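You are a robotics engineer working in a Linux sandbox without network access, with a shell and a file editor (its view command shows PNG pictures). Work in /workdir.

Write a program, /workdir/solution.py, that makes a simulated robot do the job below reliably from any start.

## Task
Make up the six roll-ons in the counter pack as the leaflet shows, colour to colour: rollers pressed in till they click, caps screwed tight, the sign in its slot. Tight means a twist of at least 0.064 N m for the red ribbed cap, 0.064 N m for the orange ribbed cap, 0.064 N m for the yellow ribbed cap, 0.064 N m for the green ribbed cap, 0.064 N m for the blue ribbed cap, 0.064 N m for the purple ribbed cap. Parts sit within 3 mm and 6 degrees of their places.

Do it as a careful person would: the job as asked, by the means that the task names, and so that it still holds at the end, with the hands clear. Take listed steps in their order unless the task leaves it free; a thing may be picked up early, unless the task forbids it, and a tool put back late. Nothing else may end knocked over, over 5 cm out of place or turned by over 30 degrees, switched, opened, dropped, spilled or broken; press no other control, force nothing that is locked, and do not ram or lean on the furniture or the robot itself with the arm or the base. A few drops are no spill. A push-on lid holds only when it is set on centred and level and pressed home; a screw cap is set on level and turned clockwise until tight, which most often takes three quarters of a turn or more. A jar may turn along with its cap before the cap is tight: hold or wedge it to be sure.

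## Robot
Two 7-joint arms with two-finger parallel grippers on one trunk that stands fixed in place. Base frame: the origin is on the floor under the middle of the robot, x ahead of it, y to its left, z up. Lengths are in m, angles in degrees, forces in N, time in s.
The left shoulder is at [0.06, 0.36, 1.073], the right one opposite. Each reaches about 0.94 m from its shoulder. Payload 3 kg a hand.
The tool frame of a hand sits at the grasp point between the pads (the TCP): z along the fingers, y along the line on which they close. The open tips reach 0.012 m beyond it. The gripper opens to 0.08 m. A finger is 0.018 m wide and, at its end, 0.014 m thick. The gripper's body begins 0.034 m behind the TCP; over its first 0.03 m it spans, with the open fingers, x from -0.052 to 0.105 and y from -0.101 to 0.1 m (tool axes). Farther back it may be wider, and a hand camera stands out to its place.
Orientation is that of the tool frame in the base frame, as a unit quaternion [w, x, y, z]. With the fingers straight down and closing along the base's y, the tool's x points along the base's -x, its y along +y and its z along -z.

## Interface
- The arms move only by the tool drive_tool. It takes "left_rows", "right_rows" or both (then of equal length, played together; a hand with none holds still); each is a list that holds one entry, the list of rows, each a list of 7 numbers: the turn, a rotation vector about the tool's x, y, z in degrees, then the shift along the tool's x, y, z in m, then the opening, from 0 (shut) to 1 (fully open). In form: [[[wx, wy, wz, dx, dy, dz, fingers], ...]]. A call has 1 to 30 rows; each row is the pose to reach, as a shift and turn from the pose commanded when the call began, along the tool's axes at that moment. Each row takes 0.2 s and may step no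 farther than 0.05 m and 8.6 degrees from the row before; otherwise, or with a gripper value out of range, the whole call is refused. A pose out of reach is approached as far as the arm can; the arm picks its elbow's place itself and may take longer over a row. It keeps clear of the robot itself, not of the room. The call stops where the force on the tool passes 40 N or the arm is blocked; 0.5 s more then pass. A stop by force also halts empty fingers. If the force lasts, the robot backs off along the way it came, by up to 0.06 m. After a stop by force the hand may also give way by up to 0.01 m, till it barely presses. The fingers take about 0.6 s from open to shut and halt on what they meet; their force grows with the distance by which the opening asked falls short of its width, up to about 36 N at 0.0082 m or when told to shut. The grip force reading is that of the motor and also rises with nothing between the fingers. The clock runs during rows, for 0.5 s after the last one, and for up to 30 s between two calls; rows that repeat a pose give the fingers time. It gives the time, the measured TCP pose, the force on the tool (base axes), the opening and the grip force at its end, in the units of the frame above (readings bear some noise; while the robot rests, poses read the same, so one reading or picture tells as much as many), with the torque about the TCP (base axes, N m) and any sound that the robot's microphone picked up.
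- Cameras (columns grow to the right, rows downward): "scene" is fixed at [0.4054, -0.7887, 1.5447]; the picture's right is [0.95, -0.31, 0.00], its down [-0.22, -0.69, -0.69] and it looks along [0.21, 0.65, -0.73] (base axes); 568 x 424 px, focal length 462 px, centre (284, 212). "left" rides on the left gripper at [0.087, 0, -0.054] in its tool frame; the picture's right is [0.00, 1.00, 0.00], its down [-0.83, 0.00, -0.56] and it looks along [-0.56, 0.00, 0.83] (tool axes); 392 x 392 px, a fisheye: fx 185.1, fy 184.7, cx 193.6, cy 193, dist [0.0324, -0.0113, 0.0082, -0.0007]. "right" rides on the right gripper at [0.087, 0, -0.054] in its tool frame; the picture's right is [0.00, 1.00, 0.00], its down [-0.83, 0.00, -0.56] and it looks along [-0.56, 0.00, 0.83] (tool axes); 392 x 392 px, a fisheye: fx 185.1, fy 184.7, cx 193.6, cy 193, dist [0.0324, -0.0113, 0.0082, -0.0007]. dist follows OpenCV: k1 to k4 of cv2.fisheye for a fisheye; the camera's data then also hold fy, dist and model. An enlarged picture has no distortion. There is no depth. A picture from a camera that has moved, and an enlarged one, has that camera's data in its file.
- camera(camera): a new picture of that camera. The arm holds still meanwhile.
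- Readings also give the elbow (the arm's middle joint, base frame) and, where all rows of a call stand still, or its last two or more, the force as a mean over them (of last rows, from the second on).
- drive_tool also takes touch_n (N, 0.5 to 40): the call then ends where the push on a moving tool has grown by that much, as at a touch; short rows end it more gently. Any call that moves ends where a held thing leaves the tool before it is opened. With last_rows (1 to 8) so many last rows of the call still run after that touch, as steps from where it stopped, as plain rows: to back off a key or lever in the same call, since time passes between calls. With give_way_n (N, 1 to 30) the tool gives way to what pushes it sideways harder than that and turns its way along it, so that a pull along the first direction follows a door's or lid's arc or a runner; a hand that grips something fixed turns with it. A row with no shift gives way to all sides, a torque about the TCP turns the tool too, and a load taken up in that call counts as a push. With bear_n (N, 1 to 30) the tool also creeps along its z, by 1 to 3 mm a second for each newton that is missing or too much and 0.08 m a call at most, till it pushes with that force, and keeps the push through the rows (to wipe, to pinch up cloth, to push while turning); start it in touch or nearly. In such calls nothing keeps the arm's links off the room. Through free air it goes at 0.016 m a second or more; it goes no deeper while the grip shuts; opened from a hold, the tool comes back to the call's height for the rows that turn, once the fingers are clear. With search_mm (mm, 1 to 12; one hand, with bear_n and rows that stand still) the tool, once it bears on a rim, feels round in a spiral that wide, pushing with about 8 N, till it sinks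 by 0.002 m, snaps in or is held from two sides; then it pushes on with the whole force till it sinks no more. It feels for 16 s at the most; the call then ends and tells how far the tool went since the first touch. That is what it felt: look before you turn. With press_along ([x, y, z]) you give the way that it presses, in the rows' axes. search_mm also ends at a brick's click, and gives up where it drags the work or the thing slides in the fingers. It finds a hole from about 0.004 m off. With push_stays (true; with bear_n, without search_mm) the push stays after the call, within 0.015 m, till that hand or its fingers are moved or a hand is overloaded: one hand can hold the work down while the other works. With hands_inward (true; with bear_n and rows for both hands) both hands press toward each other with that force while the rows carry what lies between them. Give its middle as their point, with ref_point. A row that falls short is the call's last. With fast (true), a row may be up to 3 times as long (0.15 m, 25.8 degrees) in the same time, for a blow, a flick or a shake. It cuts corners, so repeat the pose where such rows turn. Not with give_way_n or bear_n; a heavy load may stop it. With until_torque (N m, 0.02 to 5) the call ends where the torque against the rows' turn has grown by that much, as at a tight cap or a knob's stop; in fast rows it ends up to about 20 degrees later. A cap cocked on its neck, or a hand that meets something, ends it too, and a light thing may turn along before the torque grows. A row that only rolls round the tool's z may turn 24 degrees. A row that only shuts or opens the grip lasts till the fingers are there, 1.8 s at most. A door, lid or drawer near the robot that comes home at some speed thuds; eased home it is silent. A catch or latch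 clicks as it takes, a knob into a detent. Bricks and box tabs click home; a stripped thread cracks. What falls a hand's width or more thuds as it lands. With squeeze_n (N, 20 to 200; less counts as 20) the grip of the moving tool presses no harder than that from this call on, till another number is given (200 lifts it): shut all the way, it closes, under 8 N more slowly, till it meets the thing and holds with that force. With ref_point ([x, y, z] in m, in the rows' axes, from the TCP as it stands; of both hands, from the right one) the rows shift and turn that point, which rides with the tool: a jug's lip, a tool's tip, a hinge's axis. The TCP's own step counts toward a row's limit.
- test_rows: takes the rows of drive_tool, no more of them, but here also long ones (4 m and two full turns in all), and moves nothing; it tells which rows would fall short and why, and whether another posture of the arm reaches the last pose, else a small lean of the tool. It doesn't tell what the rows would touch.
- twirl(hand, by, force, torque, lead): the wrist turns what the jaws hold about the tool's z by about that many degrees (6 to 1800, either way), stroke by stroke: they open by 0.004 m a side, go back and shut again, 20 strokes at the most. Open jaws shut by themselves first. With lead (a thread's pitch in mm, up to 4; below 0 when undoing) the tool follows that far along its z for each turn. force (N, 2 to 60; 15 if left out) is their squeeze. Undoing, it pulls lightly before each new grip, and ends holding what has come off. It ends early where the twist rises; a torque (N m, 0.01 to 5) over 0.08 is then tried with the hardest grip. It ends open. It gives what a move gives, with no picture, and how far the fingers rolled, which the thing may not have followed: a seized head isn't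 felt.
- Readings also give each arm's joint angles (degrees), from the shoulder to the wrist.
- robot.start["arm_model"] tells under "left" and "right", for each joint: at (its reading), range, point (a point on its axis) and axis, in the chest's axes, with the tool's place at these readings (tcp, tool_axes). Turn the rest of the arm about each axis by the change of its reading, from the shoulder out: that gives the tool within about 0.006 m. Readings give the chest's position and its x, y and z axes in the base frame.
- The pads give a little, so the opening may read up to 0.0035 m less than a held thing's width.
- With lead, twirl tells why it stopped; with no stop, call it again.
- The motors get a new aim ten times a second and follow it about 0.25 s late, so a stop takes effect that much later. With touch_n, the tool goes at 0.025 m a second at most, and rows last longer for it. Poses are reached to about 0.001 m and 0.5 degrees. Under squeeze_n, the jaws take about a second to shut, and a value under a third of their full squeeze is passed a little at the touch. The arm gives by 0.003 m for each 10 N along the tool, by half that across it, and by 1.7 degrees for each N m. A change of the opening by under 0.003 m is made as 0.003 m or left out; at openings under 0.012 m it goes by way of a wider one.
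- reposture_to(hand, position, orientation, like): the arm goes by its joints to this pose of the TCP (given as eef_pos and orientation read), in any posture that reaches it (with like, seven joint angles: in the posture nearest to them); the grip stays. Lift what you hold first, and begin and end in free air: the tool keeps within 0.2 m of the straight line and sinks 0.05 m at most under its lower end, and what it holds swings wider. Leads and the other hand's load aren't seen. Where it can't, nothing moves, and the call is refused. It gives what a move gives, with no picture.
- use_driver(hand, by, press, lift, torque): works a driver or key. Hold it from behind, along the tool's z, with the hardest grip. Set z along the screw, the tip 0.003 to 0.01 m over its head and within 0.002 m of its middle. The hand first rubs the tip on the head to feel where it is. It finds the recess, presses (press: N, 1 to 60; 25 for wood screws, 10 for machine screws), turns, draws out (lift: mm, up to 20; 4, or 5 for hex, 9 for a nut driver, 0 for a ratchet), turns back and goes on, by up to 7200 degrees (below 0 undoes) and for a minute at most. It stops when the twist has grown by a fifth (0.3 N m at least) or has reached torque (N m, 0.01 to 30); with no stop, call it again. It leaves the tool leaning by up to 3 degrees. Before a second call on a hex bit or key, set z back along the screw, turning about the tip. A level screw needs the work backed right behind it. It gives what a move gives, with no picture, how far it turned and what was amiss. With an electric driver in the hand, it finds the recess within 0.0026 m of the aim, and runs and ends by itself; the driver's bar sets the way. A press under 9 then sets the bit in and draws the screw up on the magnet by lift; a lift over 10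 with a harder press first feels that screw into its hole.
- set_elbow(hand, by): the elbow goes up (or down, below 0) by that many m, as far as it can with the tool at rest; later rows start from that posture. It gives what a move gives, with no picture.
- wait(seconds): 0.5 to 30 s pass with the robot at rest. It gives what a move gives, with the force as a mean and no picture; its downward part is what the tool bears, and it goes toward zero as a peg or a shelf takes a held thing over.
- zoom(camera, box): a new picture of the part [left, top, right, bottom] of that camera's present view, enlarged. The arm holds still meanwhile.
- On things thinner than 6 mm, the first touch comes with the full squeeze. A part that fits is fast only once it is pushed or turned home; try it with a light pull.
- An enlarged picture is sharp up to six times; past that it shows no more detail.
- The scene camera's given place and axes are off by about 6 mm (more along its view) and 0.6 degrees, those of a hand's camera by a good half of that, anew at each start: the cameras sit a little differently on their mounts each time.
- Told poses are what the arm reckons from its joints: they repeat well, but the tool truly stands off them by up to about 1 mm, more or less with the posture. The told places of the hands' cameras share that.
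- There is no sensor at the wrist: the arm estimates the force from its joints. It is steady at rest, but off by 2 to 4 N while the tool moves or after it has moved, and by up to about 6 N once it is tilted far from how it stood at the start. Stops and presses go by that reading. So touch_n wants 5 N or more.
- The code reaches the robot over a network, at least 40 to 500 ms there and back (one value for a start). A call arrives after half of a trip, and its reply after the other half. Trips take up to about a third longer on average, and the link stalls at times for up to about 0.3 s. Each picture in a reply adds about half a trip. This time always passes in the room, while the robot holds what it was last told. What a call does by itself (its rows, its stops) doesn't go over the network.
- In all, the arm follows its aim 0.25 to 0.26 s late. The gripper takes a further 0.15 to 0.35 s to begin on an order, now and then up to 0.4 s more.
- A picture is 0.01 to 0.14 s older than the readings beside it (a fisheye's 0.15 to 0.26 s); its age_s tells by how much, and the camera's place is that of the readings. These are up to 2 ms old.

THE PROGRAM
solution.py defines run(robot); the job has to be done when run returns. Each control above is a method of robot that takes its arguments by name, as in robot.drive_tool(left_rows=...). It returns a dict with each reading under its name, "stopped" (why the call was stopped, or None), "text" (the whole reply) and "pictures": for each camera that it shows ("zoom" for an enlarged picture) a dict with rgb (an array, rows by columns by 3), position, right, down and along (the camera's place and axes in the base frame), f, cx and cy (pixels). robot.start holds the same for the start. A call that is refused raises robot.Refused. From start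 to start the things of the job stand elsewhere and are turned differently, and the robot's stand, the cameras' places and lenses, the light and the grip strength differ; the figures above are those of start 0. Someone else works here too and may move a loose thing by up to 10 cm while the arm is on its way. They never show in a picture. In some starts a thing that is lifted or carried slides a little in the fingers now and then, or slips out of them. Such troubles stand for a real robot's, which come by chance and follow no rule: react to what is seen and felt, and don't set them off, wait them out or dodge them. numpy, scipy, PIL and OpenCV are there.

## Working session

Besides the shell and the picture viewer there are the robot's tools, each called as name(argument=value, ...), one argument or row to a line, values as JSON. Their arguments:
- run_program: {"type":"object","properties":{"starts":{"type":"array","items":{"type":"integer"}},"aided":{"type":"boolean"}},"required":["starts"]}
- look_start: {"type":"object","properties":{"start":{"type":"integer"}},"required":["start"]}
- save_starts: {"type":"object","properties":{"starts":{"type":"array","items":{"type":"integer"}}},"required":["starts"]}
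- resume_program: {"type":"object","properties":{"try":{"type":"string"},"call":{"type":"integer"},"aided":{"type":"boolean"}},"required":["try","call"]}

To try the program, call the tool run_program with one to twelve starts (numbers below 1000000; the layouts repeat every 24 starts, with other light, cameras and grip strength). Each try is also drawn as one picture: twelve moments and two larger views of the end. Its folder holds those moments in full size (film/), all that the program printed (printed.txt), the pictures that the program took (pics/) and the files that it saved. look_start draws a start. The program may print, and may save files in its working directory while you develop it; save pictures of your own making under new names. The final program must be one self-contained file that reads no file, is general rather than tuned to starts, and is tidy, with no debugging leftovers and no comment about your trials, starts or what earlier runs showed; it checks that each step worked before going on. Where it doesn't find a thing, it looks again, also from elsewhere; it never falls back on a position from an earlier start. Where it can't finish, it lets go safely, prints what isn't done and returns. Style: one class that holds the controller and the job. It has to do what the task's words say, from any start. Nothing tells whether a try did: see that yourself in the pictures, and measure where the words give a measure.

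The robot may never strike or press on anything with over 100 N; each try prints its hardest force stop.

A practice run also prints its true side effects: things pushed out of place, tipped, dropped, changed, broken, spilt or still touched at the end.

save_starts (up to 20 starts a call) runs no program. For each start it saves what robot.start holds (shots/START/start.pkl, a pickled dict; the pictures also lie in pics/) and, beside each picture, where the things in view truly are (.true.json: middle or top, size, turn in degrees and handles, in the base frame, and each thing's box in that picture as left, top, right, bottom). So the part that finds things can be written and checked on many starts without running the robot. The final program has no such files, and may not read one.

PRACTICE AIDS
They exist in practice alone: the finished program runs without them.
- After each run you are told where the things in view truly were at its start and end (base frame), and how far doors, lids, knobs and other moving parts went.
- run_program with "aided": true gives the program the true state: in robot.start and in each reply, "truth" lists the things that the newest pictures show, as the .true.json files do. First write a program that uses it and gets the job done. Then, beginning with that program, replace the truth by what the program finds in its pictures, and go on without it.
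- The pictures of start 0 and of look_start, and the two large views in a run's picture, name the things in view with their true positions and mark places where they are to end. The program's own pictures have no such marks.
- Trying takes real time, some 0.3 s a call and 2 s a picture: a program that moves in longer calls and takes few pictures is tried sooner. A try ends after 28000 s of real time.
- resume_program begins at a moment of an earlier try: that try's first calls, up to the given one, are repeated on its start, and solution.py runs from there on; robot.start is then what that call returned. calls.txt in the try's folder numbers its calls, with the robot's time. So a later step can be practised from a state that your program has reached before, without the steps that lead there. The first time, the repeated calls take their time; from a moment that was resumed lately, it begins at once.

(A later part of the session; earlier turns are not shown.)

run_program(
  starts=[29,30,33,35,36,41,39,46,45,24,43,28],
  aided=true,
)

```text
start 29: the program ran to its end; ended at 3760 s after 1928 calls; force stops 0; side effects: none; picture: runs/046_start29/film.png
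truly, at the start (base frame, m): counter pack middle [0.648, 0.12, 0.755], turned 166.0 degrees; red slim bottle middle [0.649, 0.31, 0.75], turned -14.0 degrees; orange slim bottle middle [0.728, 0.286, 0.772], turned -41.0 degrees; yellow slim bottle middle [0.607, 0.417, 0.756], turned -17.0 degrees; green slim bottle middle [0.891, 0.393, 0.75], turned -105.0 degrees; blue slim bottle middle [0.651, 0.542, 0.778], turned 43.0 degrees; purple slim bottle middle [0.641, 0.462, 0.778], turned 46.0 degrees; black sign middle [0.82, 0.445, 0.805], turned -104.0 degrees; roller plug middle [0.725, -0.064, 0.753], turned -62.0 degrees; red ribbed cap middle [0.861, -0.267, 0.751], turned -24.0 degrees; roller plug middle [0.644, -0.03, 0.747], turned 141.0 degrees; orange ribbed cap middle [0.595, -0.082, 0.756], turned -9.0 degrees; roller plug middle [0.763, -0.06, 0.753], turned -176.0 degrees; yellow ribbed cap middle [0.754, -0.215, 0.757], turned -116.0 degrees; roller plug middle [0.902, -0.194, 0.747], turned 17.0 degrees; green ribbed cap middle [0.816, -0.15, 0.757], turned 107.0 degrees
truly, at the end (base frame, m): counter pack middle [0.634, 0.068, 0.755], turned 164.0 degrees; red slim bottle middle [0.69, 0.038, 0.778], turned -98.0 degrees; orange slim bottle middle [0.63, 0.055, 0.778], turned 175.0 degrees; yellow slim bottle middle [0.571, 0.072, 0.778], turned 86.0 degrees; green slim bottle middle [0.703, 0.087, 0.778], turned 108.0 degrees; blue slim bottle middle [0.644, 0.103, 0.778], turned -102.0 degrees; purple slim bottle middle [0.584, 0.12, 0.778], turned 87.0 degrees; black sign middle [0.621, 0.022, 0.807], turned 165.0 degrees; roller plug middle [0.644, 0.103, 0.813], turned 72.0 degrees; red ribbed cap middle [0.69, 0.038, 0.814],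 turned 62.0 degrees; roller plug middle [0.584, 0.12, 0.813], turned -48.0 degrees; orange ribbed cap middle [0.63, 0.055, 0.814], turned -73.0 degrees; roller plug middle [0.571, 0.072, 0.813], turned 8.0 degrees; yellow ribbed cap middle [0.571, 0.072, 0.814], turned 16.0 degrees; green ribbed cap middle [0.703, 0.087, 0.814], turned 21.0 degrees; roller plug middle [0.69, 0.038, 0.813], turned 40.0 degrees
Done.
END 1928 calls t 3759.9 cpu 285 done 18 fast 18 sign True

start 30: the program ran to its end; ended at 3943 s after 2066 calls; force stops 0; side effects: none; picture: runs/046_start30/film.png
truly, at the start (base frame, m): counter pack middle [0.814, 0.097, 0.755], turned 147.0 degrees; red slim bottle middle [0.811, 0.377, 0.778], turned 23.0 degrees; orange slim bottle middle [0.642, 0.428, 0.778], turned -108.0 degrees; yellow slim bottle middle [0.707, 0.237, 0.75], turned 171.0 degrees; green slim bottle middle [0.628, 0.362, 0.778], turned -59.0 degrees; blue slim bottle middle [0.776, 0.29, 0.778], turned 56.0 degrees; purple slim bottle middle [0.651, 0.319, 0.778], turned -105.0 degrees; black sign middle [0.857, 0.388, 0.805], turned -98.0 degrees; roller plug middle [0.744, -0.117, 0.747], turned -25.0 degrees; red ribbed cap middle [0.782, -0.293, 0.757], turned -56.0 degrees; roller plug middle [0.74, -0.418, 0.747], turned 96.0 degrees; orange ribbed cap middle [0.636, -0.28, 0.757], turned 167.0 degrees; roller plug middle [0.841, -0.225, 0.753], turned -64.0 degrees; yellow ribbed cap middle [0.649, -0.337, 0.757], turned 146.0 degrees; roller plug middle [0.776, -0.169, 0.753], turned -88.0 degrees; green ribbed cap middle [0.859, -0.333, 0.757], turned -135.0 degrees
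truly, at the end (base frame, m): counter pack middle [0.689, 0.039, 0.755], turned 145.0 degrees; red slim bottle middle [0.732, -0.007, 0.778], turned -144.0 degrees; orange slim bottle middle [0.681, 0.028, 0.778], turned -92.0 degrees; yellow slim bottle middle [0.63, 0.063, 0.778], turned 156.0 degrees; green slim bottle middle [0.76, 0.034, 0.778], turned 149.0 degrees; blue slim bottle middle [0.709, 0.069, 0.778], turned -91.0 degrees; purple slim bottle middle [0.658, 0.104, 0.778], turned 96.0 degrees; black sign middle [0.661, -0.002, 0.807], turned 146.0 degrees; roller plug middle [0.681, 0.028, 0.813], turned -143.0 degrees; red ribbed cap middle [0.732, -0.007, 0.814], turned -13.0 degrees; orange ribbed cap middle [0.681, 0.028, 0.814], turned -12.0 degrees; yellow ribbed cap middle [0.63, 0.063, 0.814], turned -42.0 degrees; green ribbed cap middle [0.76, 0.034, 0.814], turned -9.0 degrees; blue ribbed cap middle [0.709, 0.069, 0.814], turned 80.0 degrees; purple ribbed cap middle [0.658, 0.104, 0.814], turned 173.0 degrees
!  sight pack err [-1.  -0.4] -0.0 moved [0.6 0.3] 0.0 HELD plug [ 3.1 -0.5 -2.5] tilt 3 (est 0)
Setback: the plug has moved.
Done.
END 2066 calls t 3942.9 cpu 221 done 18 fast 18 sign True

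start 33: the program ran to its end; ended at 5145 s after 2222 calls; force stops 1, the hardest at 40 N; side effects: none; picture: runs/046_start33/film.png
truly, at the start (base frame, m): counter pack middle [0.791, 0.166, 0.755], turned -11.0 degrees; red slim bottle middle [0.716, 0.543, 0.778], turned -151.0 degrees; orange slim bottle middle [0.63, 0.445, 0.778], turned 167.0 degrees; yellow slim bottle middle [0.887, 0.287, 0.772], turned 26.0 degrees; green slim bottle middle [0.596, 0.365, 0.772], turned -33.0 degrees; blue slim bottle middle [0.665, 0.548, 0.756], turned 90.0 degrees; purple slim bottle middle [0.654, 0.342, 0.778], turned -97.0 degrees; black sign middle [0.851, 0.435, 0.805], turned -90.0 degrees; roller plug middle [0.774, -0.262, 0.753], turned 83.0 degrees; red ribbed cap middle [0.595, -0.155, 0.75], turned 123.0 degrees; roller plug middle [0.614, -0.033, 0.747], turned -13.0 degrees; orange ribbed cap middle [0.803, -0.009, 0.751], turned 56.0 degrees; roller plug middle [0.635, -0.148, 0.753], turned -15.0 degrees; yellow ribbed cap middle [0.684, -0.065, 0.757], turned -66.0 degrees; roller plug middle [0.861, -0.025, 0.747], turned 157.0 degrees; green ribbed cap middle [0.783, -0.1, 0.757], turned -63.0 degrees
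truly, at the end (base frame, m): counter pack middle [0.688, 0.055, 0.755], turned -11.0 degrees; red slim bottle middle [0.629, 0.081, 0.778], turned -112.0 degrees; orange slim bottle middle [0.691, 0.069, 0.778], turned 28.0 degrees; yellow slim bottle middle [0.751, 0.057, 0.778], turned 95.0 degrees; green slim bottle middle [0.619, 0.032, 0.778], turned 179.0 degrees; blue slim bottle middle [0.68, 0.02, 0.778], turned -144.0 degrees; purple slim bottle middle [0.741, 0.007, 0.778], turned 79.0 degrees; black sign middle [0.697, 0.103, 0.807], turned -12.0 degrees; roller plug middle [0.68, 0.02, 0.813], turned -11.0 degrees; red ribbed cap middle [0.629, 0.081, 0.814], turned 54.0 degrees; roller plug middle [0.691, 0.069, 0.813], turned 21.0 degrees; orange ribbed cap middle [0.691, 0.069, 0.814], turned 170.0 degrees; roller plug middle [0.619, 0.032, 0.813], turned -32.0 degrees; yellow ribbed cap middle [0.751, 0.057, 0.814], turned 23.0 degrees; roller plug middle [0.629, 0.081, 0.813], turned -114.0 degrees; green ribbed cap middle [0.619, 0.032, 0.814], turned -14.0 degrees
Setback: the cap does not go in.
Setback: the left hand did not get there (stopped in row 6 (left hand): the force on the tool passed its limit at 40 N (the readings are from after the stop); the commanded pose is now the measured one).
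Done.
END 2222 calls t 5144.4 cpu 283 done 18 fast 18 sign True

start 35: the program ran to its end; ended at 3980 s after 1950 calls; force stops 0; side effects: none; picture: runs/046_start35/film.png
truly, at the start (base frame, m): counter pack middle [0.689, 0.195, 0.755], turned -174.0 degrees; red slim bottle middle [0.784, 0.6, 0.778], turned -129.0 degrees; orange slim bottle middle [0.862, 0.399, 0.772], turned -170.0 degrees; yellow slim bottle middle [0.862, 0.452, 0.772], turned 23.0 degrees; green slim bottle middle [0.604, 0.553, 0.756], turned -174.0 degrees; blue slim bottle middle [0.758, 0.515, 0.778], turned -173.0 degrees; purple slim bottle middle [0.578, 0.346, 0.782], turned 99.0 degrees; black sign middle [0.79, 0.485, 0.805], turned -87.0 degrees; roller plug middle [0.609, -0.124, 0.753], turned -98.0 degrees; red ribbed cap middle [0.7, -0.284, 0.75], turned -131.0 degrees; roller plug middle [0.68, 0.019, 0.747], turned 123.0 degrees; orange ribbed cap middle [0.744, -0.021, 0.757], turned -105.0 degrees; roller plug middle [0.696, -0.021, 0.753], turned -1.0 degrees; yellow ribbed cap middle [0.873, -0.02, 0.75], turned -171.0 degrees; roller plug middle [0.754, 0.017, 0.747], turned 79.0 degrees; green ribbed cap middle [0.741, -0.073, 0.757], turned -43.0 degrees
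truly, at the end (base frame, m): counter pack middle [0.617, 0.086, 0.755], turned -172.0 degrees; red slim bottle middle [0.68, 0.081, 0.778], turned -76.0 degrees; orange slim bottle middle [0.619, 0.073, 0.778], turned -123.0 degrees; yellow slim bottle middle [0.557, 0.065, 0.778], turned -104.0 degrees; green slim bottle middle [0.673, 0.13, 0.778], turned 176.0 degrees; blue slim bottle middle [0.612, 0.122, 0.778], turned -41.0 degrees; purple slim bottle middle [0.551, 0.113, 0.778], turned 135.0 degrees; black sign middle [0.758, 0.476, 0.741], turned -86.0 degrees; roller plug middle [0.68, 0.081, 0.813], turned 11.0 degrees; red ribbed cap middle [0.68, 0.081, 0.814], turned 24.0 degrees; roller plug middle [0.673, 0.13, 0.813], turned 61.0 degrees; orange ribbed cap middle [0.619, 0.073, 0.814], turned 53.0 degrees; roller plug middle [0.619, 0.073, 0.813], turned 18.0 degrees; yellow ribbed cap middle [0.557, 0.065, 0.814], turned 57.0 degrees; roller plug middle [0.612, 0.121, 0.813], turned 16.0 degrees; green ribbed cap middle [0.673, 0.13, 0.814], turned 56.0 degrees
Setback: the views of the pack disagree.
Setback: the pack is not where it was.
Setback: the pack is not where it was.
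Setback: the pack is not where it was.
Setback: the pack is not where it was.
Setback: the pack is not where it was.
Trace too many setbacks
END 1950 calls t 3979.7 cpu 260 done 18 fast 13 sign False

start 36: the program ran to its end; ended at 3883 s after 1968 calls; force stops 1, the hardest at 40 N; side effects: none; picture: runs/046_start36/film.png
truly, at the start (base frame, m): counter pack middle [0.768, 0.141, 0.755], turned 167.0 degrees; red slim bottle middle [0.862, 0.426, 0.772], turned 135.0 degrees; orange slim bottle middle [0.574, 0.29, 0.772], turned 22.0 degrees; yellow slim bottle middle [0.757, 0.551, 0.778], turned 132.0 degrees; green slim bottle middle [0.682, 0.46, 0.778], turned -171.0 degrees; blue slim bottle middle [0.628, 0.256, 0.75], turned 12.0 degrees; purple slim bottle middle [0.777, 0.289, 0.772], turned 119.0 degrees; black sign middle [0.801, 0.435, 0.805], turned -90.0 degrees; roller plug middle [0.773, -0.228, 0.753], turned -22.0 degrees; red ribbed cap middle [0.619, -0.097, 0.757], turned 119.0 degrees; roller plug middle [0.811, -0.032, 0.747], turned 89.0 degrees; orange ribbed cap middle [0.794, -0.124, 0.757], turned 133.0 degrees; roller plug middle [0.624, -0.177, 0.753], turned -78.0 degrees; yellow ribbed cap middle [0.754, -0.022, 0.75], turned 148.0 degrees; roller plug middle [0.859, -0.087, 0.753], turned -126.0 degrees; green ribbed cap middle [0.617, -0.268, 0.757], turned -101.0 degrees
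truly, at the end (base frame, m): counter pack middle [0.646, 0.067, 0.755], turned 170.0 degrees; orange slim bottle middle [0.644, 0.053, 0.778], turned -132.0 degrees; yellow slim bottle middle [0.583, 0.064, 0.778], turned 159.0 degrees; green slim bottle middle [0.714, 0.091, 0.778], turned -172.0 degrees; blue slim bottle middle [0.653, 0.102, 0.778], turned -8.0 degrees; purple slim bottle middle [0.592, 0.113, 0.778], turned -46.0 degrees; black sign middle [0.638, 0.02, 0.807], turned 170.0 degrees; roller plug middle [0.704, 0.042, 0.813], turned -11.0 degrees; red ribbed cap middle [0.704, 0.042, 0.814], turned 21.0 degrees; orange ribbed cap middle [0.644, 0.053, 0.814], turned -14.0 degrees; roller plug middle [0.644, 0.053, 0.813], turned -91.0 degrees; yellow ribbed cap middle [0.583, 0.064, 0.814], turned 15.0 degrees; green ribbed cap middle [0.714, 0.091, 0.814], turned 45.0 degrees; roller plug middle [0.653, 0.102, 0.813], turned 2.0 degrees; blue ribbed cap middle [0.653, 0.102, 0.814], turned -5.0 degrees; purple ribbed cap middle [0.592, 0.113, 0.814], turned -52.0 degrees
Setback: the plug has moved.
Done.
END 1968 calls t 3883.0 cpu 311 done 18 fast 18 sign True

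start 41: the program ran to its end; ended at 3564 s after 1822 calls; force stops 1, the hardest at 40 N; side effects: none; picture: runs/046_start41/film.png
truly, at the start (base frame, m): counter pack middle [0.781, 0.227, 0.755], turned -176.0 degrees; red slim bottle middle [0.746, 0.56, 0.778], turned -83.0 degrees; orange slim bottle middle [0.573, 0.356, 0.782], turned -67.0 degrees; yellow slim bottle middle [0.682, 0.63, 0.772], turned 172.0 degrees; green slim bottle middle [0.766, 0.374, 0.778], turned 10.0 degrees; blue slim bottle middle [0.588, 0.464, 0.778], turned -174.0 degrees; purple slim bottle middle [0.75, 0.519, 0.778], turned 175.0 degrees; black sign middle [0.801, 0.485, 0.805], turned -90.0 degrees; roller plug middle [0.656, -0.089, 0.753], turned 74.0 degrees; red ribbed cap middle [0.712, 0.006, 0.756], turned 167.0 degrees; roller plug middle [0.694, -0.243, 0.747], turned -4.0 degrees; orange ribbed cap middle [0.6, -0.223, 0.756], turned -91.0 degrees; roller plug middle [0.587, -0.07, 0.753], turned -14.0 degrees; yellow ribbed cap middle [0.857, -0.208, 0.75], turned -60.0 degrees; roller plug middle [0.606, -0.133, 0.753], turned -4.0 degrees; green ribbed cap middle [0.659, 0.001, 0.757], turned 136.0 degrees
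truly, at the end (base frame, m): counter pack middle [0.637, 0.116, 0.755], turned -174.0 degrees; red slim bottle middle [0.7, 0.109, 0.778], turned 2.0 degrees; orange slim bottle middle [0.639, 0.102, 0.778], turned -53.0 degrees; yellow slim bottle middle [0.577, 0.095, 0.778], turned 155.0 degrees; green slim bottle middle [0.695, 0.159, 0.778], turned -40.0 degrees; blue slim bottle middle [0.633, 0.152, 0.778], turned -131.0 degrees; purple slim bottle middle [0.571, 0.145, 0.778], turned 51.0 degrees; black sign middle [0.642, 0.067, 0.807], turned -174.0 degrees; roller plug middle [0.633, 0.152, 0.813], turned 16.0 degrees; red ribbed cap middle [0.7, 0.109, 0.814], turned -22.0 degrees; roller plug middle [0.639, 0.102, 0.813], turned -5.0 degrees; orange ribbed cap middle [0.639, 0.102, 0.814], turned 27.0 degrees; roller plug middle [0.577, 0.095, 0.813], turned 15.0 degrees; yellow ribbed cap middle [0.577, 0.095, 0.814], turned 81.0 degrees; roller plug middle [0.7, 0.109, 0.813], turned -12.0 degrees; green ribbed cap middle [0.695, 0.159, 0.814], turned -3.0 degrees
Setback: there is no bottle at the red hole.
Done.
END 1822 calls t 3563.8 cpu 268 done 18 fast 18 sign True

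start 39: the program ran to its end; ended at 4223 s after 1940 calls; force stops 1, the hardest at 40 N; side effects: none; picture: runs/046_start39/film.png
truly, at the start (base frame, m): counter pack middle [0.783, 0.155, 0.755], turned -174.0 degrees; red slim bottle middle [0.614, 0.497, 0.778], turned 46.0 degrees; orange slim bottle middle [0.629, 0.418, 0.778], turned -111.0 degrees; yellow slim bottle middle [0.743, 0.519, 0.778], turned -127.0 degrees; green slim bottle middle [0.805, 0.425, 0.778], turned 173.0 degrees; blue slim bottle middle [0.779, 0.271, 0.757], turned -15.0 degrees; purple slim bottle middle [0.702, 0.58, 0.772], turned -150.0 degrees; black sign middle [0.839, 0.422, 0.805], turned -84.0 degrees; roller plug middle [0.735, -0.077, 0.753], turned -29.0 degrees; red ribbed cap middle [0.652, -0.14, 0.757], turned 154.0 degrees; roller plug middle [0.792, -0.14, 0.753], turned 83.0 degrees; orange ribbed cap middle [0.815, -0.22, 0.757], turned 96.0 degrees; roller plug middle [0.652, -0.29, 0.753], turned 20.0 degrees; yellow ribbed cap middle [0.857, -0.163, 0.757], turned -175.0 degrees; roller plug middle [0.603, -0.244, 0.747], turned -71.0 degrees; green ribbed cap middle [0.92, -0.224, 0.751], turned -15.0 degrees
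truly, at the end (base frame, m): counter pack middle [0.694, 0.063, 0.755], turned -176.0 degrees; red slim bottle middle [0.757, 0.053, 0.778], turned -96.0 degrees; orange slim bottle middle [0.695, 0.05, 0.778], turned 99.0 degrees; yellow slim bottle middle [0.633, 0.046, 0.778], turned -76.0 degrees; green slim bottle middle [0.754, 0.103, 0.778], turned 27.0 degrees; blue slim bottle middle [0.692, 0.1, 0.778], turned 82.0 degrees; purple slim bottle middle [0.63, 0.096, 0.778], turned 90.0 degrees; black sign middle [0.698, 0.013, 0.807], turned -176.0 degrees; roller plug middle [0.757, 0.053, 0.813], turned -2.0 degrees; red ribbed cap middle [0.757, 0.053, 0.814], turned 79.0 degrees; roller plug middle [0.633, 0.046, 0.813], turned 27.0 degrees; orange ribbed cap middle [0.695, 0.05, 0.814], turned 57.0 degrees; roller plug middle [0.63, 0.096, 0.813], turned -13.0 degrees; yellow ribbed cap middle [0.633, 0.046, 0.814], turned 77.0 degrees; roller plug middle [0.692, 0.1, 0.813], turned 38.0 degrees; green ribbed cap middle [0.754, 0.103, 0.814], turned -64.0 degrees
Setback: there is no bottle at the purple hole.
Setback: the bottle has moved.
Setback: the cap slipped out of the fingers.
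Done.
END 1940 calls t 4222.6 cpu 277 done 18 fast 18 sign True

start 46: the program ran to its end; ended at 3707 s after 1855 calls; force stops 0; side effects: none; picture: runs/046_start46/film.png
truly, at the start (base frame, m): counter pack middle [0.722, 0.121, 0.755], turned 54.0 degrees; red slim bottle middle [0.871, 0.553, 0.75], turned -89.0 degrees; orange slim bottle middle [0.652, 0.313, 0.756], turned 55.0 degrees; yellow slim bottle middle [0.77, 0.427, 0.778], turned 162.0 degrees; green slim bottle middle [0.685, 0.575, 0.778], turned -97.0 degrees; blue slim bottle middle [0.587, 0.359, 0.778], turned -129.0 degrees; purple slim bottle middle [0.852, 0.292, 0.772], turned 83.0 degrees; black sign middle [0.799, 0.474, 0.805], turned -85.0 degrees; roller plug middle [0.589, -0.07, 0.753], turned -33.0 degrees; red ribbed cap middle [0.871, -0.057, 0.751], turned -4.0 degrees; roller plug middle [0.642, -0.035, 0.747], turned -179.0 degrees; orange ribbed cap middle [0.545, 0.027, 0.75], turned -88.0 degrees; roller plug middle [0.705, -0.334, 0.747], turned -70.0 degrees; yellow ribbed cap middle [0.651, -0.344, 0.751], turned -132.0 degrees; roller plug middle [0.782, -0.153, 0.753], turned -121.0 degrees; green ribbed cap middle [0.86, -0.173, 0.751], turned -20.0 degrees
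truly, at the end (base frame, m): counter pack middle [0.643, 0.119, 0.755], turned 53.0 degrees; red slim bottle middle [0.594, 0.078, 0.778], turned 104.0 degrees; orange slim bottle middle [0.632, 0.127, 0.778], turned 178.0 degrees; yellow slim bottle middle [0.669, 0.177, 0.778], turned -7.0 degrees; green slim bottle middle [0.634, 0.048, 0.778], turned 118.0 degrees; blue slim bottle middle [0.672, 0.097, 0.778], turned 64.0 degrees; purple slim bottle middle [0.709, 0.147, 0.778], turned -117.0 degrees; black sign middle [0.602, 0.149, 0.807], turned 53.0 degrees; roller plug middle [0.669, 0.177, 0.813], turned -109.0 degrees; red ribbed cap middle [0.594, 0.078, 0.814], turned -160.0 degrees; roller plug middle [0.709, 0.147, 0.813], turned 20.0 degrees; orange ribbed cap middle [0.632, 0.127, 0.814], turned 51.0 degrees; roller plug middle [0.594, 0.078, 0.813], turned 128.0 degrees; yellow ribbed cap middle [0.669, 0.177, 0.814], turned -150.0 degrees; roller plug middle [0.672, 0.097, 0.813], turned -12.0 degrees; green ribbed cap middle [0.634, 0.048, 0.814], turned -43.0 degrees
Setback: the cap slipped out of the fingers.
Done.
END 1855 calls t 3706.6 cpu 227 done 18 fast 18 sign True

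start 45: the program ran to its end; ended at 3356 s after 1593 calls; force stops 0; side effects: none; picture: runs/046_start45/film.png
truly, at the start (base frame, m): counter pack middle [0.685, 0.074, 0.755], turned -161.0 degrees; red slim bottle middle [0.687, 0.361, 0.778], turned 13.0 degrees; orange slim bottle middle [0.762, 0.353, 0.778], turned 3.0 degrees; yellow slim bottle middle [0.79, 0.221, 0.778], turned -29.0 degrees; green slim bottle middle [0.611, 0.409, 0.778], turned 104.0 degrees; blue slim bottle middle [0.546, 0.32, 0.772], turned 49.0 degrees; purple slim bottle middle [0.682, 0.482, 0.772], turned 177.0 degrees; black sign middle [0.801, 0.335, 0.805], turned -90.0 degrees; roller plug middle [0.821, -0.27, 0.753], turned -151.0 degrees; red ribbed cap middle [0.811, -0.329, 0.757], turned -130.0 degrees; roller plug middle [0.772, -0.38, 0.753], turned 158.0 degrees; orange ribbed cap middle [0.58, -0.375, 0.757], turned -172.0 degrees; roller plug middle [0.786, -0.198, 0.753], turned -156.0 degrees; yellow ribbed cap middle [0.776, -0.124, 0.75], turned 13.0 degrees; roller plug middle [0.594, -0.329, 0.753], turned 81.0 degrees; green ribbed cap middle [0.824, -0.381, 0.757], turned 179.0 degrees
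truly, at the end (base frame, m): counter pack middle [0.651, 0.017, 0.755], turned -163.0 degrees; red slim bottle middle [0.714, 0.023, 0.778], turned -107.0 degrees; orange slim bottle middle [0.655, 0.004, 0.778], turned 68.0 degrees; yellow slim bottle middle [0.596, -0.015, 0.778], turned -5.0 degrees; green slim bottle middle [0.699, 0.071, 0.778], turned -38.0 degrees; blue slim bottle middle [0.64, 0.052, 0.778], turned -109.0 degrees; purple slim bottle middle [0.58, 0.034, 0.778], turned 18.0 degrees; black sign middle [0.666, -0.029, 0.807], turned -162.0 degrees; red ribbed cap middle [0.714, 0.023, 0.814], turned -10.0 degrees; roller plug middle [0.58, 0.034, 0.813], turned -2.0 degrees; orange ribbed cap middle [0.655, 0.004, 0.814], turned -44.0 degrees; yellow ribbed cap middle [0.596, -0.015, 0.814], turned 11.0 degrees; roller plug middle [0.64, 0.052, 0.813], turned 11.0 degrees; green ribbed cap middle [0.699, 0.071, 0.814], turned 140.0 degrees; roller plug middle [0.596, -0.015, 0.813], turned 12.0 degrees; blue ribbed cap middle [0.64, 0.052, 0.814], turned -128.0 degrees
Setback: the cap has moved.
Done.
END 1593 calls t 3356.2 cpu 151 done 18 fast 18 sign True

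start 24: the program ran to its end; ended at 3904 s after 1787 calls; force stops 1, the hardest at 40 N; side effects: none; picture: runs/046_start24/film.png
truly, at the start (base frame, m): counter pack middle [0.683, -0.067, 0.755], turned 71.0 degrees; red slim bottle middle [0.76, 0.17, 0.756], turned 178.0 degrees; orange slim bottle middle [0.611, 0.29, 0.778], turned -165.0 degrees; yellow slim bottle middle [0.762, 0.332, 0.778], turned 135.0 degrees; green slim bottle middle [0.608, 0.369, 0.778], turned 92.0 degrees; blue slim bottle middle [0.546, 0.139, 0.772], turned 137.0 degrees; purple slim bottle middle [0.721, 0.117, 0.757], turned -21.0 degrees; black sign middle [0.813, 0.259, 0.805], turned -89.0 degrees; roller plug middle [0.594, -0.321, 0.753], turned 84.0 degrees; red ribbed cap middle [0.579, -0.463, 0.756], turned -164.0 degrees; roller plug middle [0.826, -0.223, 0.747], turned 122.0 degrees; orange ribbed cap middle [0.731, -0.475, 0.757], turned -111.0 degrees; roller plug middle [0.545, -0.249, 0.747], turned 64.0 degrees; yellow ribbed cap middle [0.659, -0.223, 0.75], turned 170.0 degrees; roller plug middle [0.676, -0.274, 0.753], turned -108.0 degrees; green ribbed cap middle [0.811, -0.517, 0.75], turned 95.0 degrees
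truly, at the end (base frame, m): counter pack middle [0.659, -0.039, 0.755], turned 71.0 degrees; red slim bottle middle [0.625, -0.093, 0.778], turned -102.0 degrees; orange slim bottle middle [0.645, -0.035, 0.778], turned 171.0 degrees; yellow slim bottle middle [0.666, 0.024, 0.778], turned 172.0 degrees; green slim bottle middle [0.673, -0.109, 0.778], turned -113.0 degrees; blue slim bottle middle [0.692, -0.05, 0.778], turned 108.0 degrees; purple slim bottle middle [0.713, 0.008, 0.778], turned -116.0 degrees; black sign middle [0.611, -0.022, 0.807], turned 71.0 degrees; roller plug middle [0.666, 0.024, 0.813], turned -49.0 degrees; red ribbed cap middle [0.625, -0.093, 0.814], turned 8.0 degrees; orange ribbed cap middle [0.645, -0.035, 0.814], turned 14.0 degrees; roller plug middle [0.692, -0.05, 0.813], turned -53.0 degrees; yellow ribbed cap middle [0.666, 0.024, 0.814], turned -11.0 degrees; roller plug middle [0.645, -0.035, 0.813], turned -61.0 degrees; green ribbed cap middle [0.673, -0.109, 0.814], turned -19.0 degrees; roller plug middle [0.625, -0.093, 0.813], turned 12.0 degrees
Setback: the left hand did not get there (stopped in row 7 (left hand): the force on the tool passed its limit at 40 N (the readings are from after the stop); the commanded pose is now the measured one).
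Setback: the plug slipped out of the fingers.
Done.
END 1787 calls t 3903.7 cpu 212 done 18 fast 18 sign True

start 43: the program ran to its end; ended at 3546 s after 1746 calls; force stops 0; side effects: none; picture: runs/046_start43/film.png
truly, at the start (base frame, m): counter pack middle [0.754, 0.124, 0.755], turned -58.0 degrees; red slim bottle middle [0.613, 0.296, 0.782], turned -81.0 degrees; orange slim bottle middle [0.592, 0.578, 0.75], turned -170.0 degrees; yellow slim bottle middle [0.646, 0.383, 0.778], turned -118.0 degrees; green slim bottle middle [0.658, 0.591, 0.75], turned 10.0 degrees; blue slim bottle middle [0.627, 0.472, 0.778], turned 40.0 degrees; purple slim bottle middle [0.639, 0.428, 0.778], turned -38.0 degrees; black sign middle [0.827, 0.444, 0.805], turned -80.0 degrees; roller plug middle [0.725, 0.012, 0.747], turned 87.0 degrees; red ribbed cap middle [0.816, 0.029, 0.751], turned 68.0 degrees; roller plug middle [0.739, -0.325, 0.747], turned 73.0 degrees; orange ribbed cap middle [0.593, -0.208, 0.757], turned -107.0 degrees; roller plug middle [0.545, -0.228, 0.747], turned -143.0 degrees; yellow ribbed cap middle [0.804, -0.278, 0.757], turned 169.0 degrees; roller plug middle [0.555, -0.011, 0.747], turned 23.0 degrees; green ribbed cap middle [0.719, -0.269, 0.757], turned -174.0 degrees
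truly, at the end (base frame, m): counter pack middle [0.666, 0.121, 0.755], turned -57.0 degrees; red slim bottle middle [0.644, 0.181, 0.778], turned -54.0 degrees; orange slim bottle middle [0.677, 0.128, 0.778], turned 171.0 degrees; yellow slim bottle middle [0.712, 0.076, 0.778], turned -90.0 degrees; green slim bottle middle [0.602, 0.153, 0.778], turned 150.0 degrees; blue slim bottle middle [0.636, 0.101, 0.778], turned -158.0 degrees; purple slim bottle middle [0.67, 0.049, 0.778], turned 132.0 degrees; black sign middle [0.708, 0.147, 0.807], turned -57.0 degrees; roller plug middle [0.602, 0.153, 0.813], turned -44.0 degrees; red ribbed cap middle [0.644, 0.181, 0.814], turned 29.0 degrees; roller plug middle [0.636, 0.101, 0.813], turned 38.0 degrees; orange ribbed cap middle [0.677, 0.128, 0.814], turned 24.0 degrees; roller plug middle [0.644, 0.181, 0.813], turned 117.0 degrees; yellow ribbed cap middle [0.712, 0.076, 0.814], turned -28.0 degrees; roller plug middle [0.67, 0.049, 0.813], turned -164.0 degrees; green ribbed cap middle [0.602, 0.153, 0.814], turned -4.0 degrees
Done.
END 1746 calls t 3546.3 cpu 181 done 18 fast 18 sign True

start 28: the program ran to its end; ended at 3109 s after 1566 calls; force stops 0; side effects: none; picture: runs/046_start28/film.png
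truly, at the start (base frame, m): counter pack middle [0.79, 0.04, 0.755], turned 71.0 degrees; red slim bottle middle [0.768, 0.399, 0.778], turned 54.0 degrees; orange slim bottle middle [0.64, 0.255, 0.778], turned -142.0 degrees; yellow slim bottle middle [0.807, 0.271, 0.778], turned 71.0 degrees; green slim bottle middle [0.657, 0.553, 0.75], turned -174.0 degrees; blue slim bottle middle [0.62, 0.377, 0.778], turned 84.0 degrees; purple slim bottle middle [0.544, 0.336, 0.772], turned 176.0 degrees; black sign middle [0.813, 0.376, 0.805], turned -88.0 degrees; roller plug middle [0.607, -0.11, 0.753], turned 28.0 degrees; red ribbed cap middle [0.861, -0.142, 0.75], turned -15.0 degrees; roller plug middle [0.731, -0.268, 0.753], turned -2.0 degrees; orange ribbed cap middle [0.651, -0.336, 0.757], turned 52.0 degrees; roller plug middle [0.654, -0.168, 0.753], turned -17.0 degrees; yellow ribbed cap middle [0.762, -0.186, 0.757], turned -67.0 degrees; roller plug middle [0.543, -0.266, 0.747], turned 174.0 degrees; green ribbed cap middle [0.596, -0.163, 0.757], turned -117.0 degrees
truly, at the end (base frame, m): counter pack middle [0.634, 0.034, 0.755], turned 71.0 degrees; red slim bottle middle [0.601, -0.02, 0.778], turned -149.0 degrees; orange slim bottle middle [0.621, 0.039, 0.778], turned -161.0 degrees; yellow slim bottle middle [0.642, 0.098, 0.778], turned 62.0 degrees; green slim bottle middle [0.647, -0.036, 0.778], turned -175.0 degrees; blue slim bottle middle [0.668, 0.022, 0.778], turned 61.0 degrees; purple slim bottle middle [0.689, 0.081, 0.778], turned 163.0 degrees; black sign middle [0.587, 0.051, 0.807], turned 71.0 degrees; roller plug middle [0.668, 0.022, 0.813], turned 1.0 degrees; red ribbed cap middle [0.601, -0.02, 0.814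], turned -49.0 degrees; roller plug middle [0.689, 0.081, 0.813], turned -3.0 degrees; orange ribbed cap middle [0.621, 0.039, 0.814], turned 5.0 degrees; roller plug middle [0.642, 0.098, 0.813], turned 59.0 degrees; yellow ribbed cap middle [0.642, 0.098, 0.814], turned 6.0 degrees; roller plug middle [0.601, -0.02, 0.813], turned -2.0 degrees; green ribbed cap middle [0.647, -0.036, 0.814], turned -47.0 degrees
!  sight pack err [ 0.3 -1.1] -0.5 moved [1.3 2.2] -0.3 HELD cap [-0.2  0.3 -4. ] tilt 1 (est 0)
Done.
END 1566 calls t 3109.0 cpu 145 done 18 fast 18 sign True
```

```bash
cd /workdir; cat dev/lg.sh; grep -n -E "Setback|slide_tray|drag|wipe|survey|make_room|seek_pack|thud|passed its limit" runs/046_start35/log.txt | cut -c1-230
```

```text
#!/bin/bash
# lg.sh run from to : compact log between call numbers
python3 - "$@" <<'P'
import sys,re,glob
run,a,b=sys.argv[1],int(sys.argv[2]),int(sys.argv[3]); n=0; skip=sys.argv[4] if len(sys.argv)>4 else 'presence'
for l in open((glob.glob(f'/workdir/runs/{run}') or glob.glob(f'/workdir/runs/{run}*'))[0]+'/log.txt'):
    m=re.search(r'\[(\d+)[\] ]',l[:16])
    if m: n=int(m.group(1))
    if a<=n<=b and not re.search(skip,l): print(re.sub(r' F\[.*?\]| c\d+ q\S+(?=\])| mount.*','',l.rstrip())[:200])
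P
2:[4 t8 c1 q-10,-18] survey
3:Setback: the views of the pack disagree.
5:[104 t181 c9 q-1,-1] survey
6:  survey pack err [-1.  -0.9] -0.7 sign True b2:88 b0:84 b1:83 b4:80 b5:69 c0:85 c4:83 c5:73 b3:50 c3:68 c2:61 c1:60 p:56 p:55 p:54 p:53 p:51 p:50 mount [ -2.3  -1.5 -10.4   0.2  -0.3  -0. ] [ 1.2 -1.6 -0.4 -0.7 -0.2  0.6]
7:[199 t341 c47 q-6,-1] wipe  [-35. -50.   0.]
9:  wiped F [ 1.   2.1 11.5] [655.2 157.5 782.6]
10:[204 t387 c47 q10,-1] seek_pack left
11:[209 t395 c48 q15,-1] wipe  [-40. -50.   0.]
13:  wiped F [ 0.4 -1.  11.8] [619.1 107.4 782.6]
14:[214 t408 c48 q10,-1] seek_pack left
15:[219 t417 c49 q15,-1] survey
16:  survey pack err [-0.9  0.1] -0.2 sign True b1:82 b0:81 b4:80 b2:74 b5:69 c0:81 c4:81 c5:75 c3:68 c1:61 c2:61 p:55 p:53 p:52 b3:30 p:50 p:50 p:47 mount [ -2.6  -1.3 -10.3   0.4  -0.2  -0. ] [ 1.1 -1.3 -0.7 -0.7 -0.1  0.4]
89:[516 t1072 c115 q-1,-1] make_room  -2.884436636721101
90:*[516 t1072 c120 q-1,-1] slide_tray left [-89.9  -4.7   0. ]
91:[516 t1072 c120 q-1,-1] drag  [-89.9  -4.7   0. ] 0.034
94:[523 t1099 c120 q3,-1] survey
95:  survey pack err [-0.3 -0.6] -0.1 sign True b2:75 c0:82 c4:80 c5:70 c3:68 c1:60 c2:59 p:54 p:53 p:52 p:50 p:47 p:43 mount [ -2.6  -1.3 -10.3   0.4  -0.2  -0. ] [ 1.1 -1.3 -0.7 -0.7 -0.1  0.4]
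212:[940 t1997 c206 q22,-20] make_room  -3.5215491714673464
421:[1651 t3559 c232 q35,-1] seek_pack left
423:Setback: the pack is not where it was.
426:[1668 t3592 c233 q8,-1] survey
427:  survey pack err [0.2 0.6] -0.2 sign False  mount [ -2.6  -1.3 -10.3   0.4  -0.2  -0. ] [ 1.1 -1.3 -0.7 -0.7 -0.1  0.4]
430:[1731 t3674 c238 q15,19] seek_pack left
432:Setback: the pack is not where it was.
434:[1739 t3690 c239 q-0,19] survey
435:  survey pack err [-0.2 -0.1] -0.0 sign False  mount [ -2.6  -1.3 -10.3   0.4  -0.2  -0. ] [ 1.1 -1.3 -0.7 -0.7 -0.1  0.4]
438:[1802 t3772 c245 q36,-1] seek_pack left
440:Setback: the pack is not where it was.
442:[1811 t3789 c245 q-1,-1] survey
443:  survey pack err [-0.1 -0. ] -0.0 sign False  mount [ -2.6  -1.3 -10.3   0.4  -0.2  -0. ] [ 1.1 -1.3 -0.7 -0.7 -0.1  0.4]
446:[1873 t3869 c252 q35,22] seek_pack left
448:Setback: the pack is not where it was.
450:[1881 t3885 c253 q25,22] survey
451:  survey pack err [-0.2 -0.2] -0.0 sign False  mount [ -2.6  -1.3 -10.3   0.4  -0.2  -0. ] [ 1.1 -1.3 -0.7 -0.7 -0.1  0.4]
454:[1945 t3971 c259 q14,-0] seek_pack left
456:Setback: the pack is not where it was.
```

View /workdir/runs/046_start35/film.png

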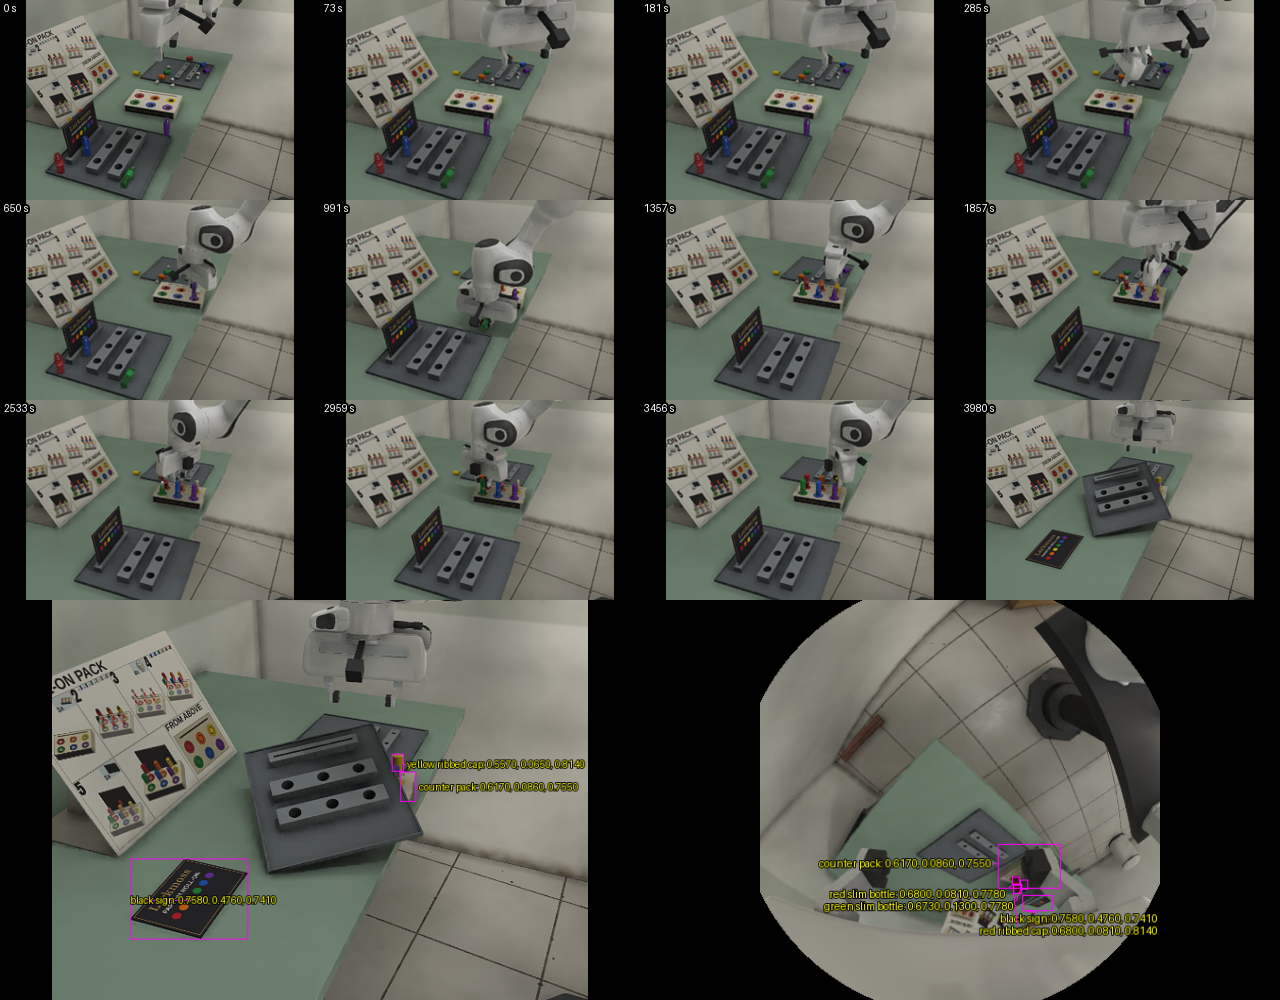

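```bash
cd /workdir && dev/lg.sh 046_start35 1560 1670 'XXX'; ls runs/046_start35/ runs/046_start35/film; grep -n -E "^ *16(4[0-9]|5[0-2]) " runs/046_start35/calls.txt | cut -c1-200
```

```text
*[1564 t3365] put_in left 2
  sight pack err [-1.2 -0.8] 0.5 moved [-0.1 -1.8] -0.2 HELD cap [ 1.1 -0.6 -0.5] tilt 1 (est 0)
  touch [1571] short 7.8 z 834.8
  clings [1574] False true y -0.7
*[1575 t3387] secure cap 2
  sight pack err [-1.6 -0.8] 0.4 moved [ 0.4 -0. ] 0.0
  touch [1582] short 12.1 z 846.6
  grip 20.3
  bear [1590] 12  at [559.9  72.6 827.2] op 20.3
  clings [1593] False true y 1.0
  grip 20.3
  bear [1601] 12  at [559.7  73.4 824.3] op 20.3
  clings [1604] False true y 1.4
  grip 20.3
  bear [1612] 12  at [560.3  72.7 823.1] op 20.3
  clings [1615] False true y 1.4
  touch [1621] short 7.0 z 841.5
  grip 20.3
  bear [1630] 30  at [560.2  73.1 821.3] op 20.3
  clings [1633] False true y 2.9
*[1634 t3517] take_sign
  touch [1645] short 0.3 z 848.6
  grip 2.4
*[1647 t3552] slot_sign
[1651 t3559] seek_pack left
  sight pack err [-3.6 -5.8] 2.4 moved [0. 0.] 0.0 HELD sign [-4.   1.1  3.3] tilt 1
Setback: the pack is not where it was.
*[1656 t3568] free_hands
  touch [1662] short 3.2 z 851.6
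[1668 t3592] survey
  survey pack err [0.2 0.6] -0.2 sign False 
runs/046_start35/:
calls.txt
film
film.png
log.txt
pics
printed.txt
shots.pkl
solution.py
states.pkl

runs/046_start35/film:
00_0s.png
01_73s.png
02_181s.png
03_285s.png
04_650s.png
05_991s.png
06_1357s.png
07_1857s.png
08_2533s.png
09_2959s.png
10_3456s.png
11_3980s.png
1640:1640 3537.8 s drive_tool
1641:1641 3538.7 s drive_tool
1642:1642 3540.9 s drive_tool
1643:1643 3543.0 s drive_tool
1644:1644 3545.1 s drive_tool
1645:1645 3548.2 s drive_tool
1646:1646 3549.5 s drive_tool
1647:1647 3551.5 s drive_tool
1648:1648 3553.4 s drive_tool
1649:1649 3556.5 s drive_tool
1650:1650 3559.0 s drive_tool
1651:1651 3559.3 s zoom
1652:1652 3560.7 s drive_tool
```

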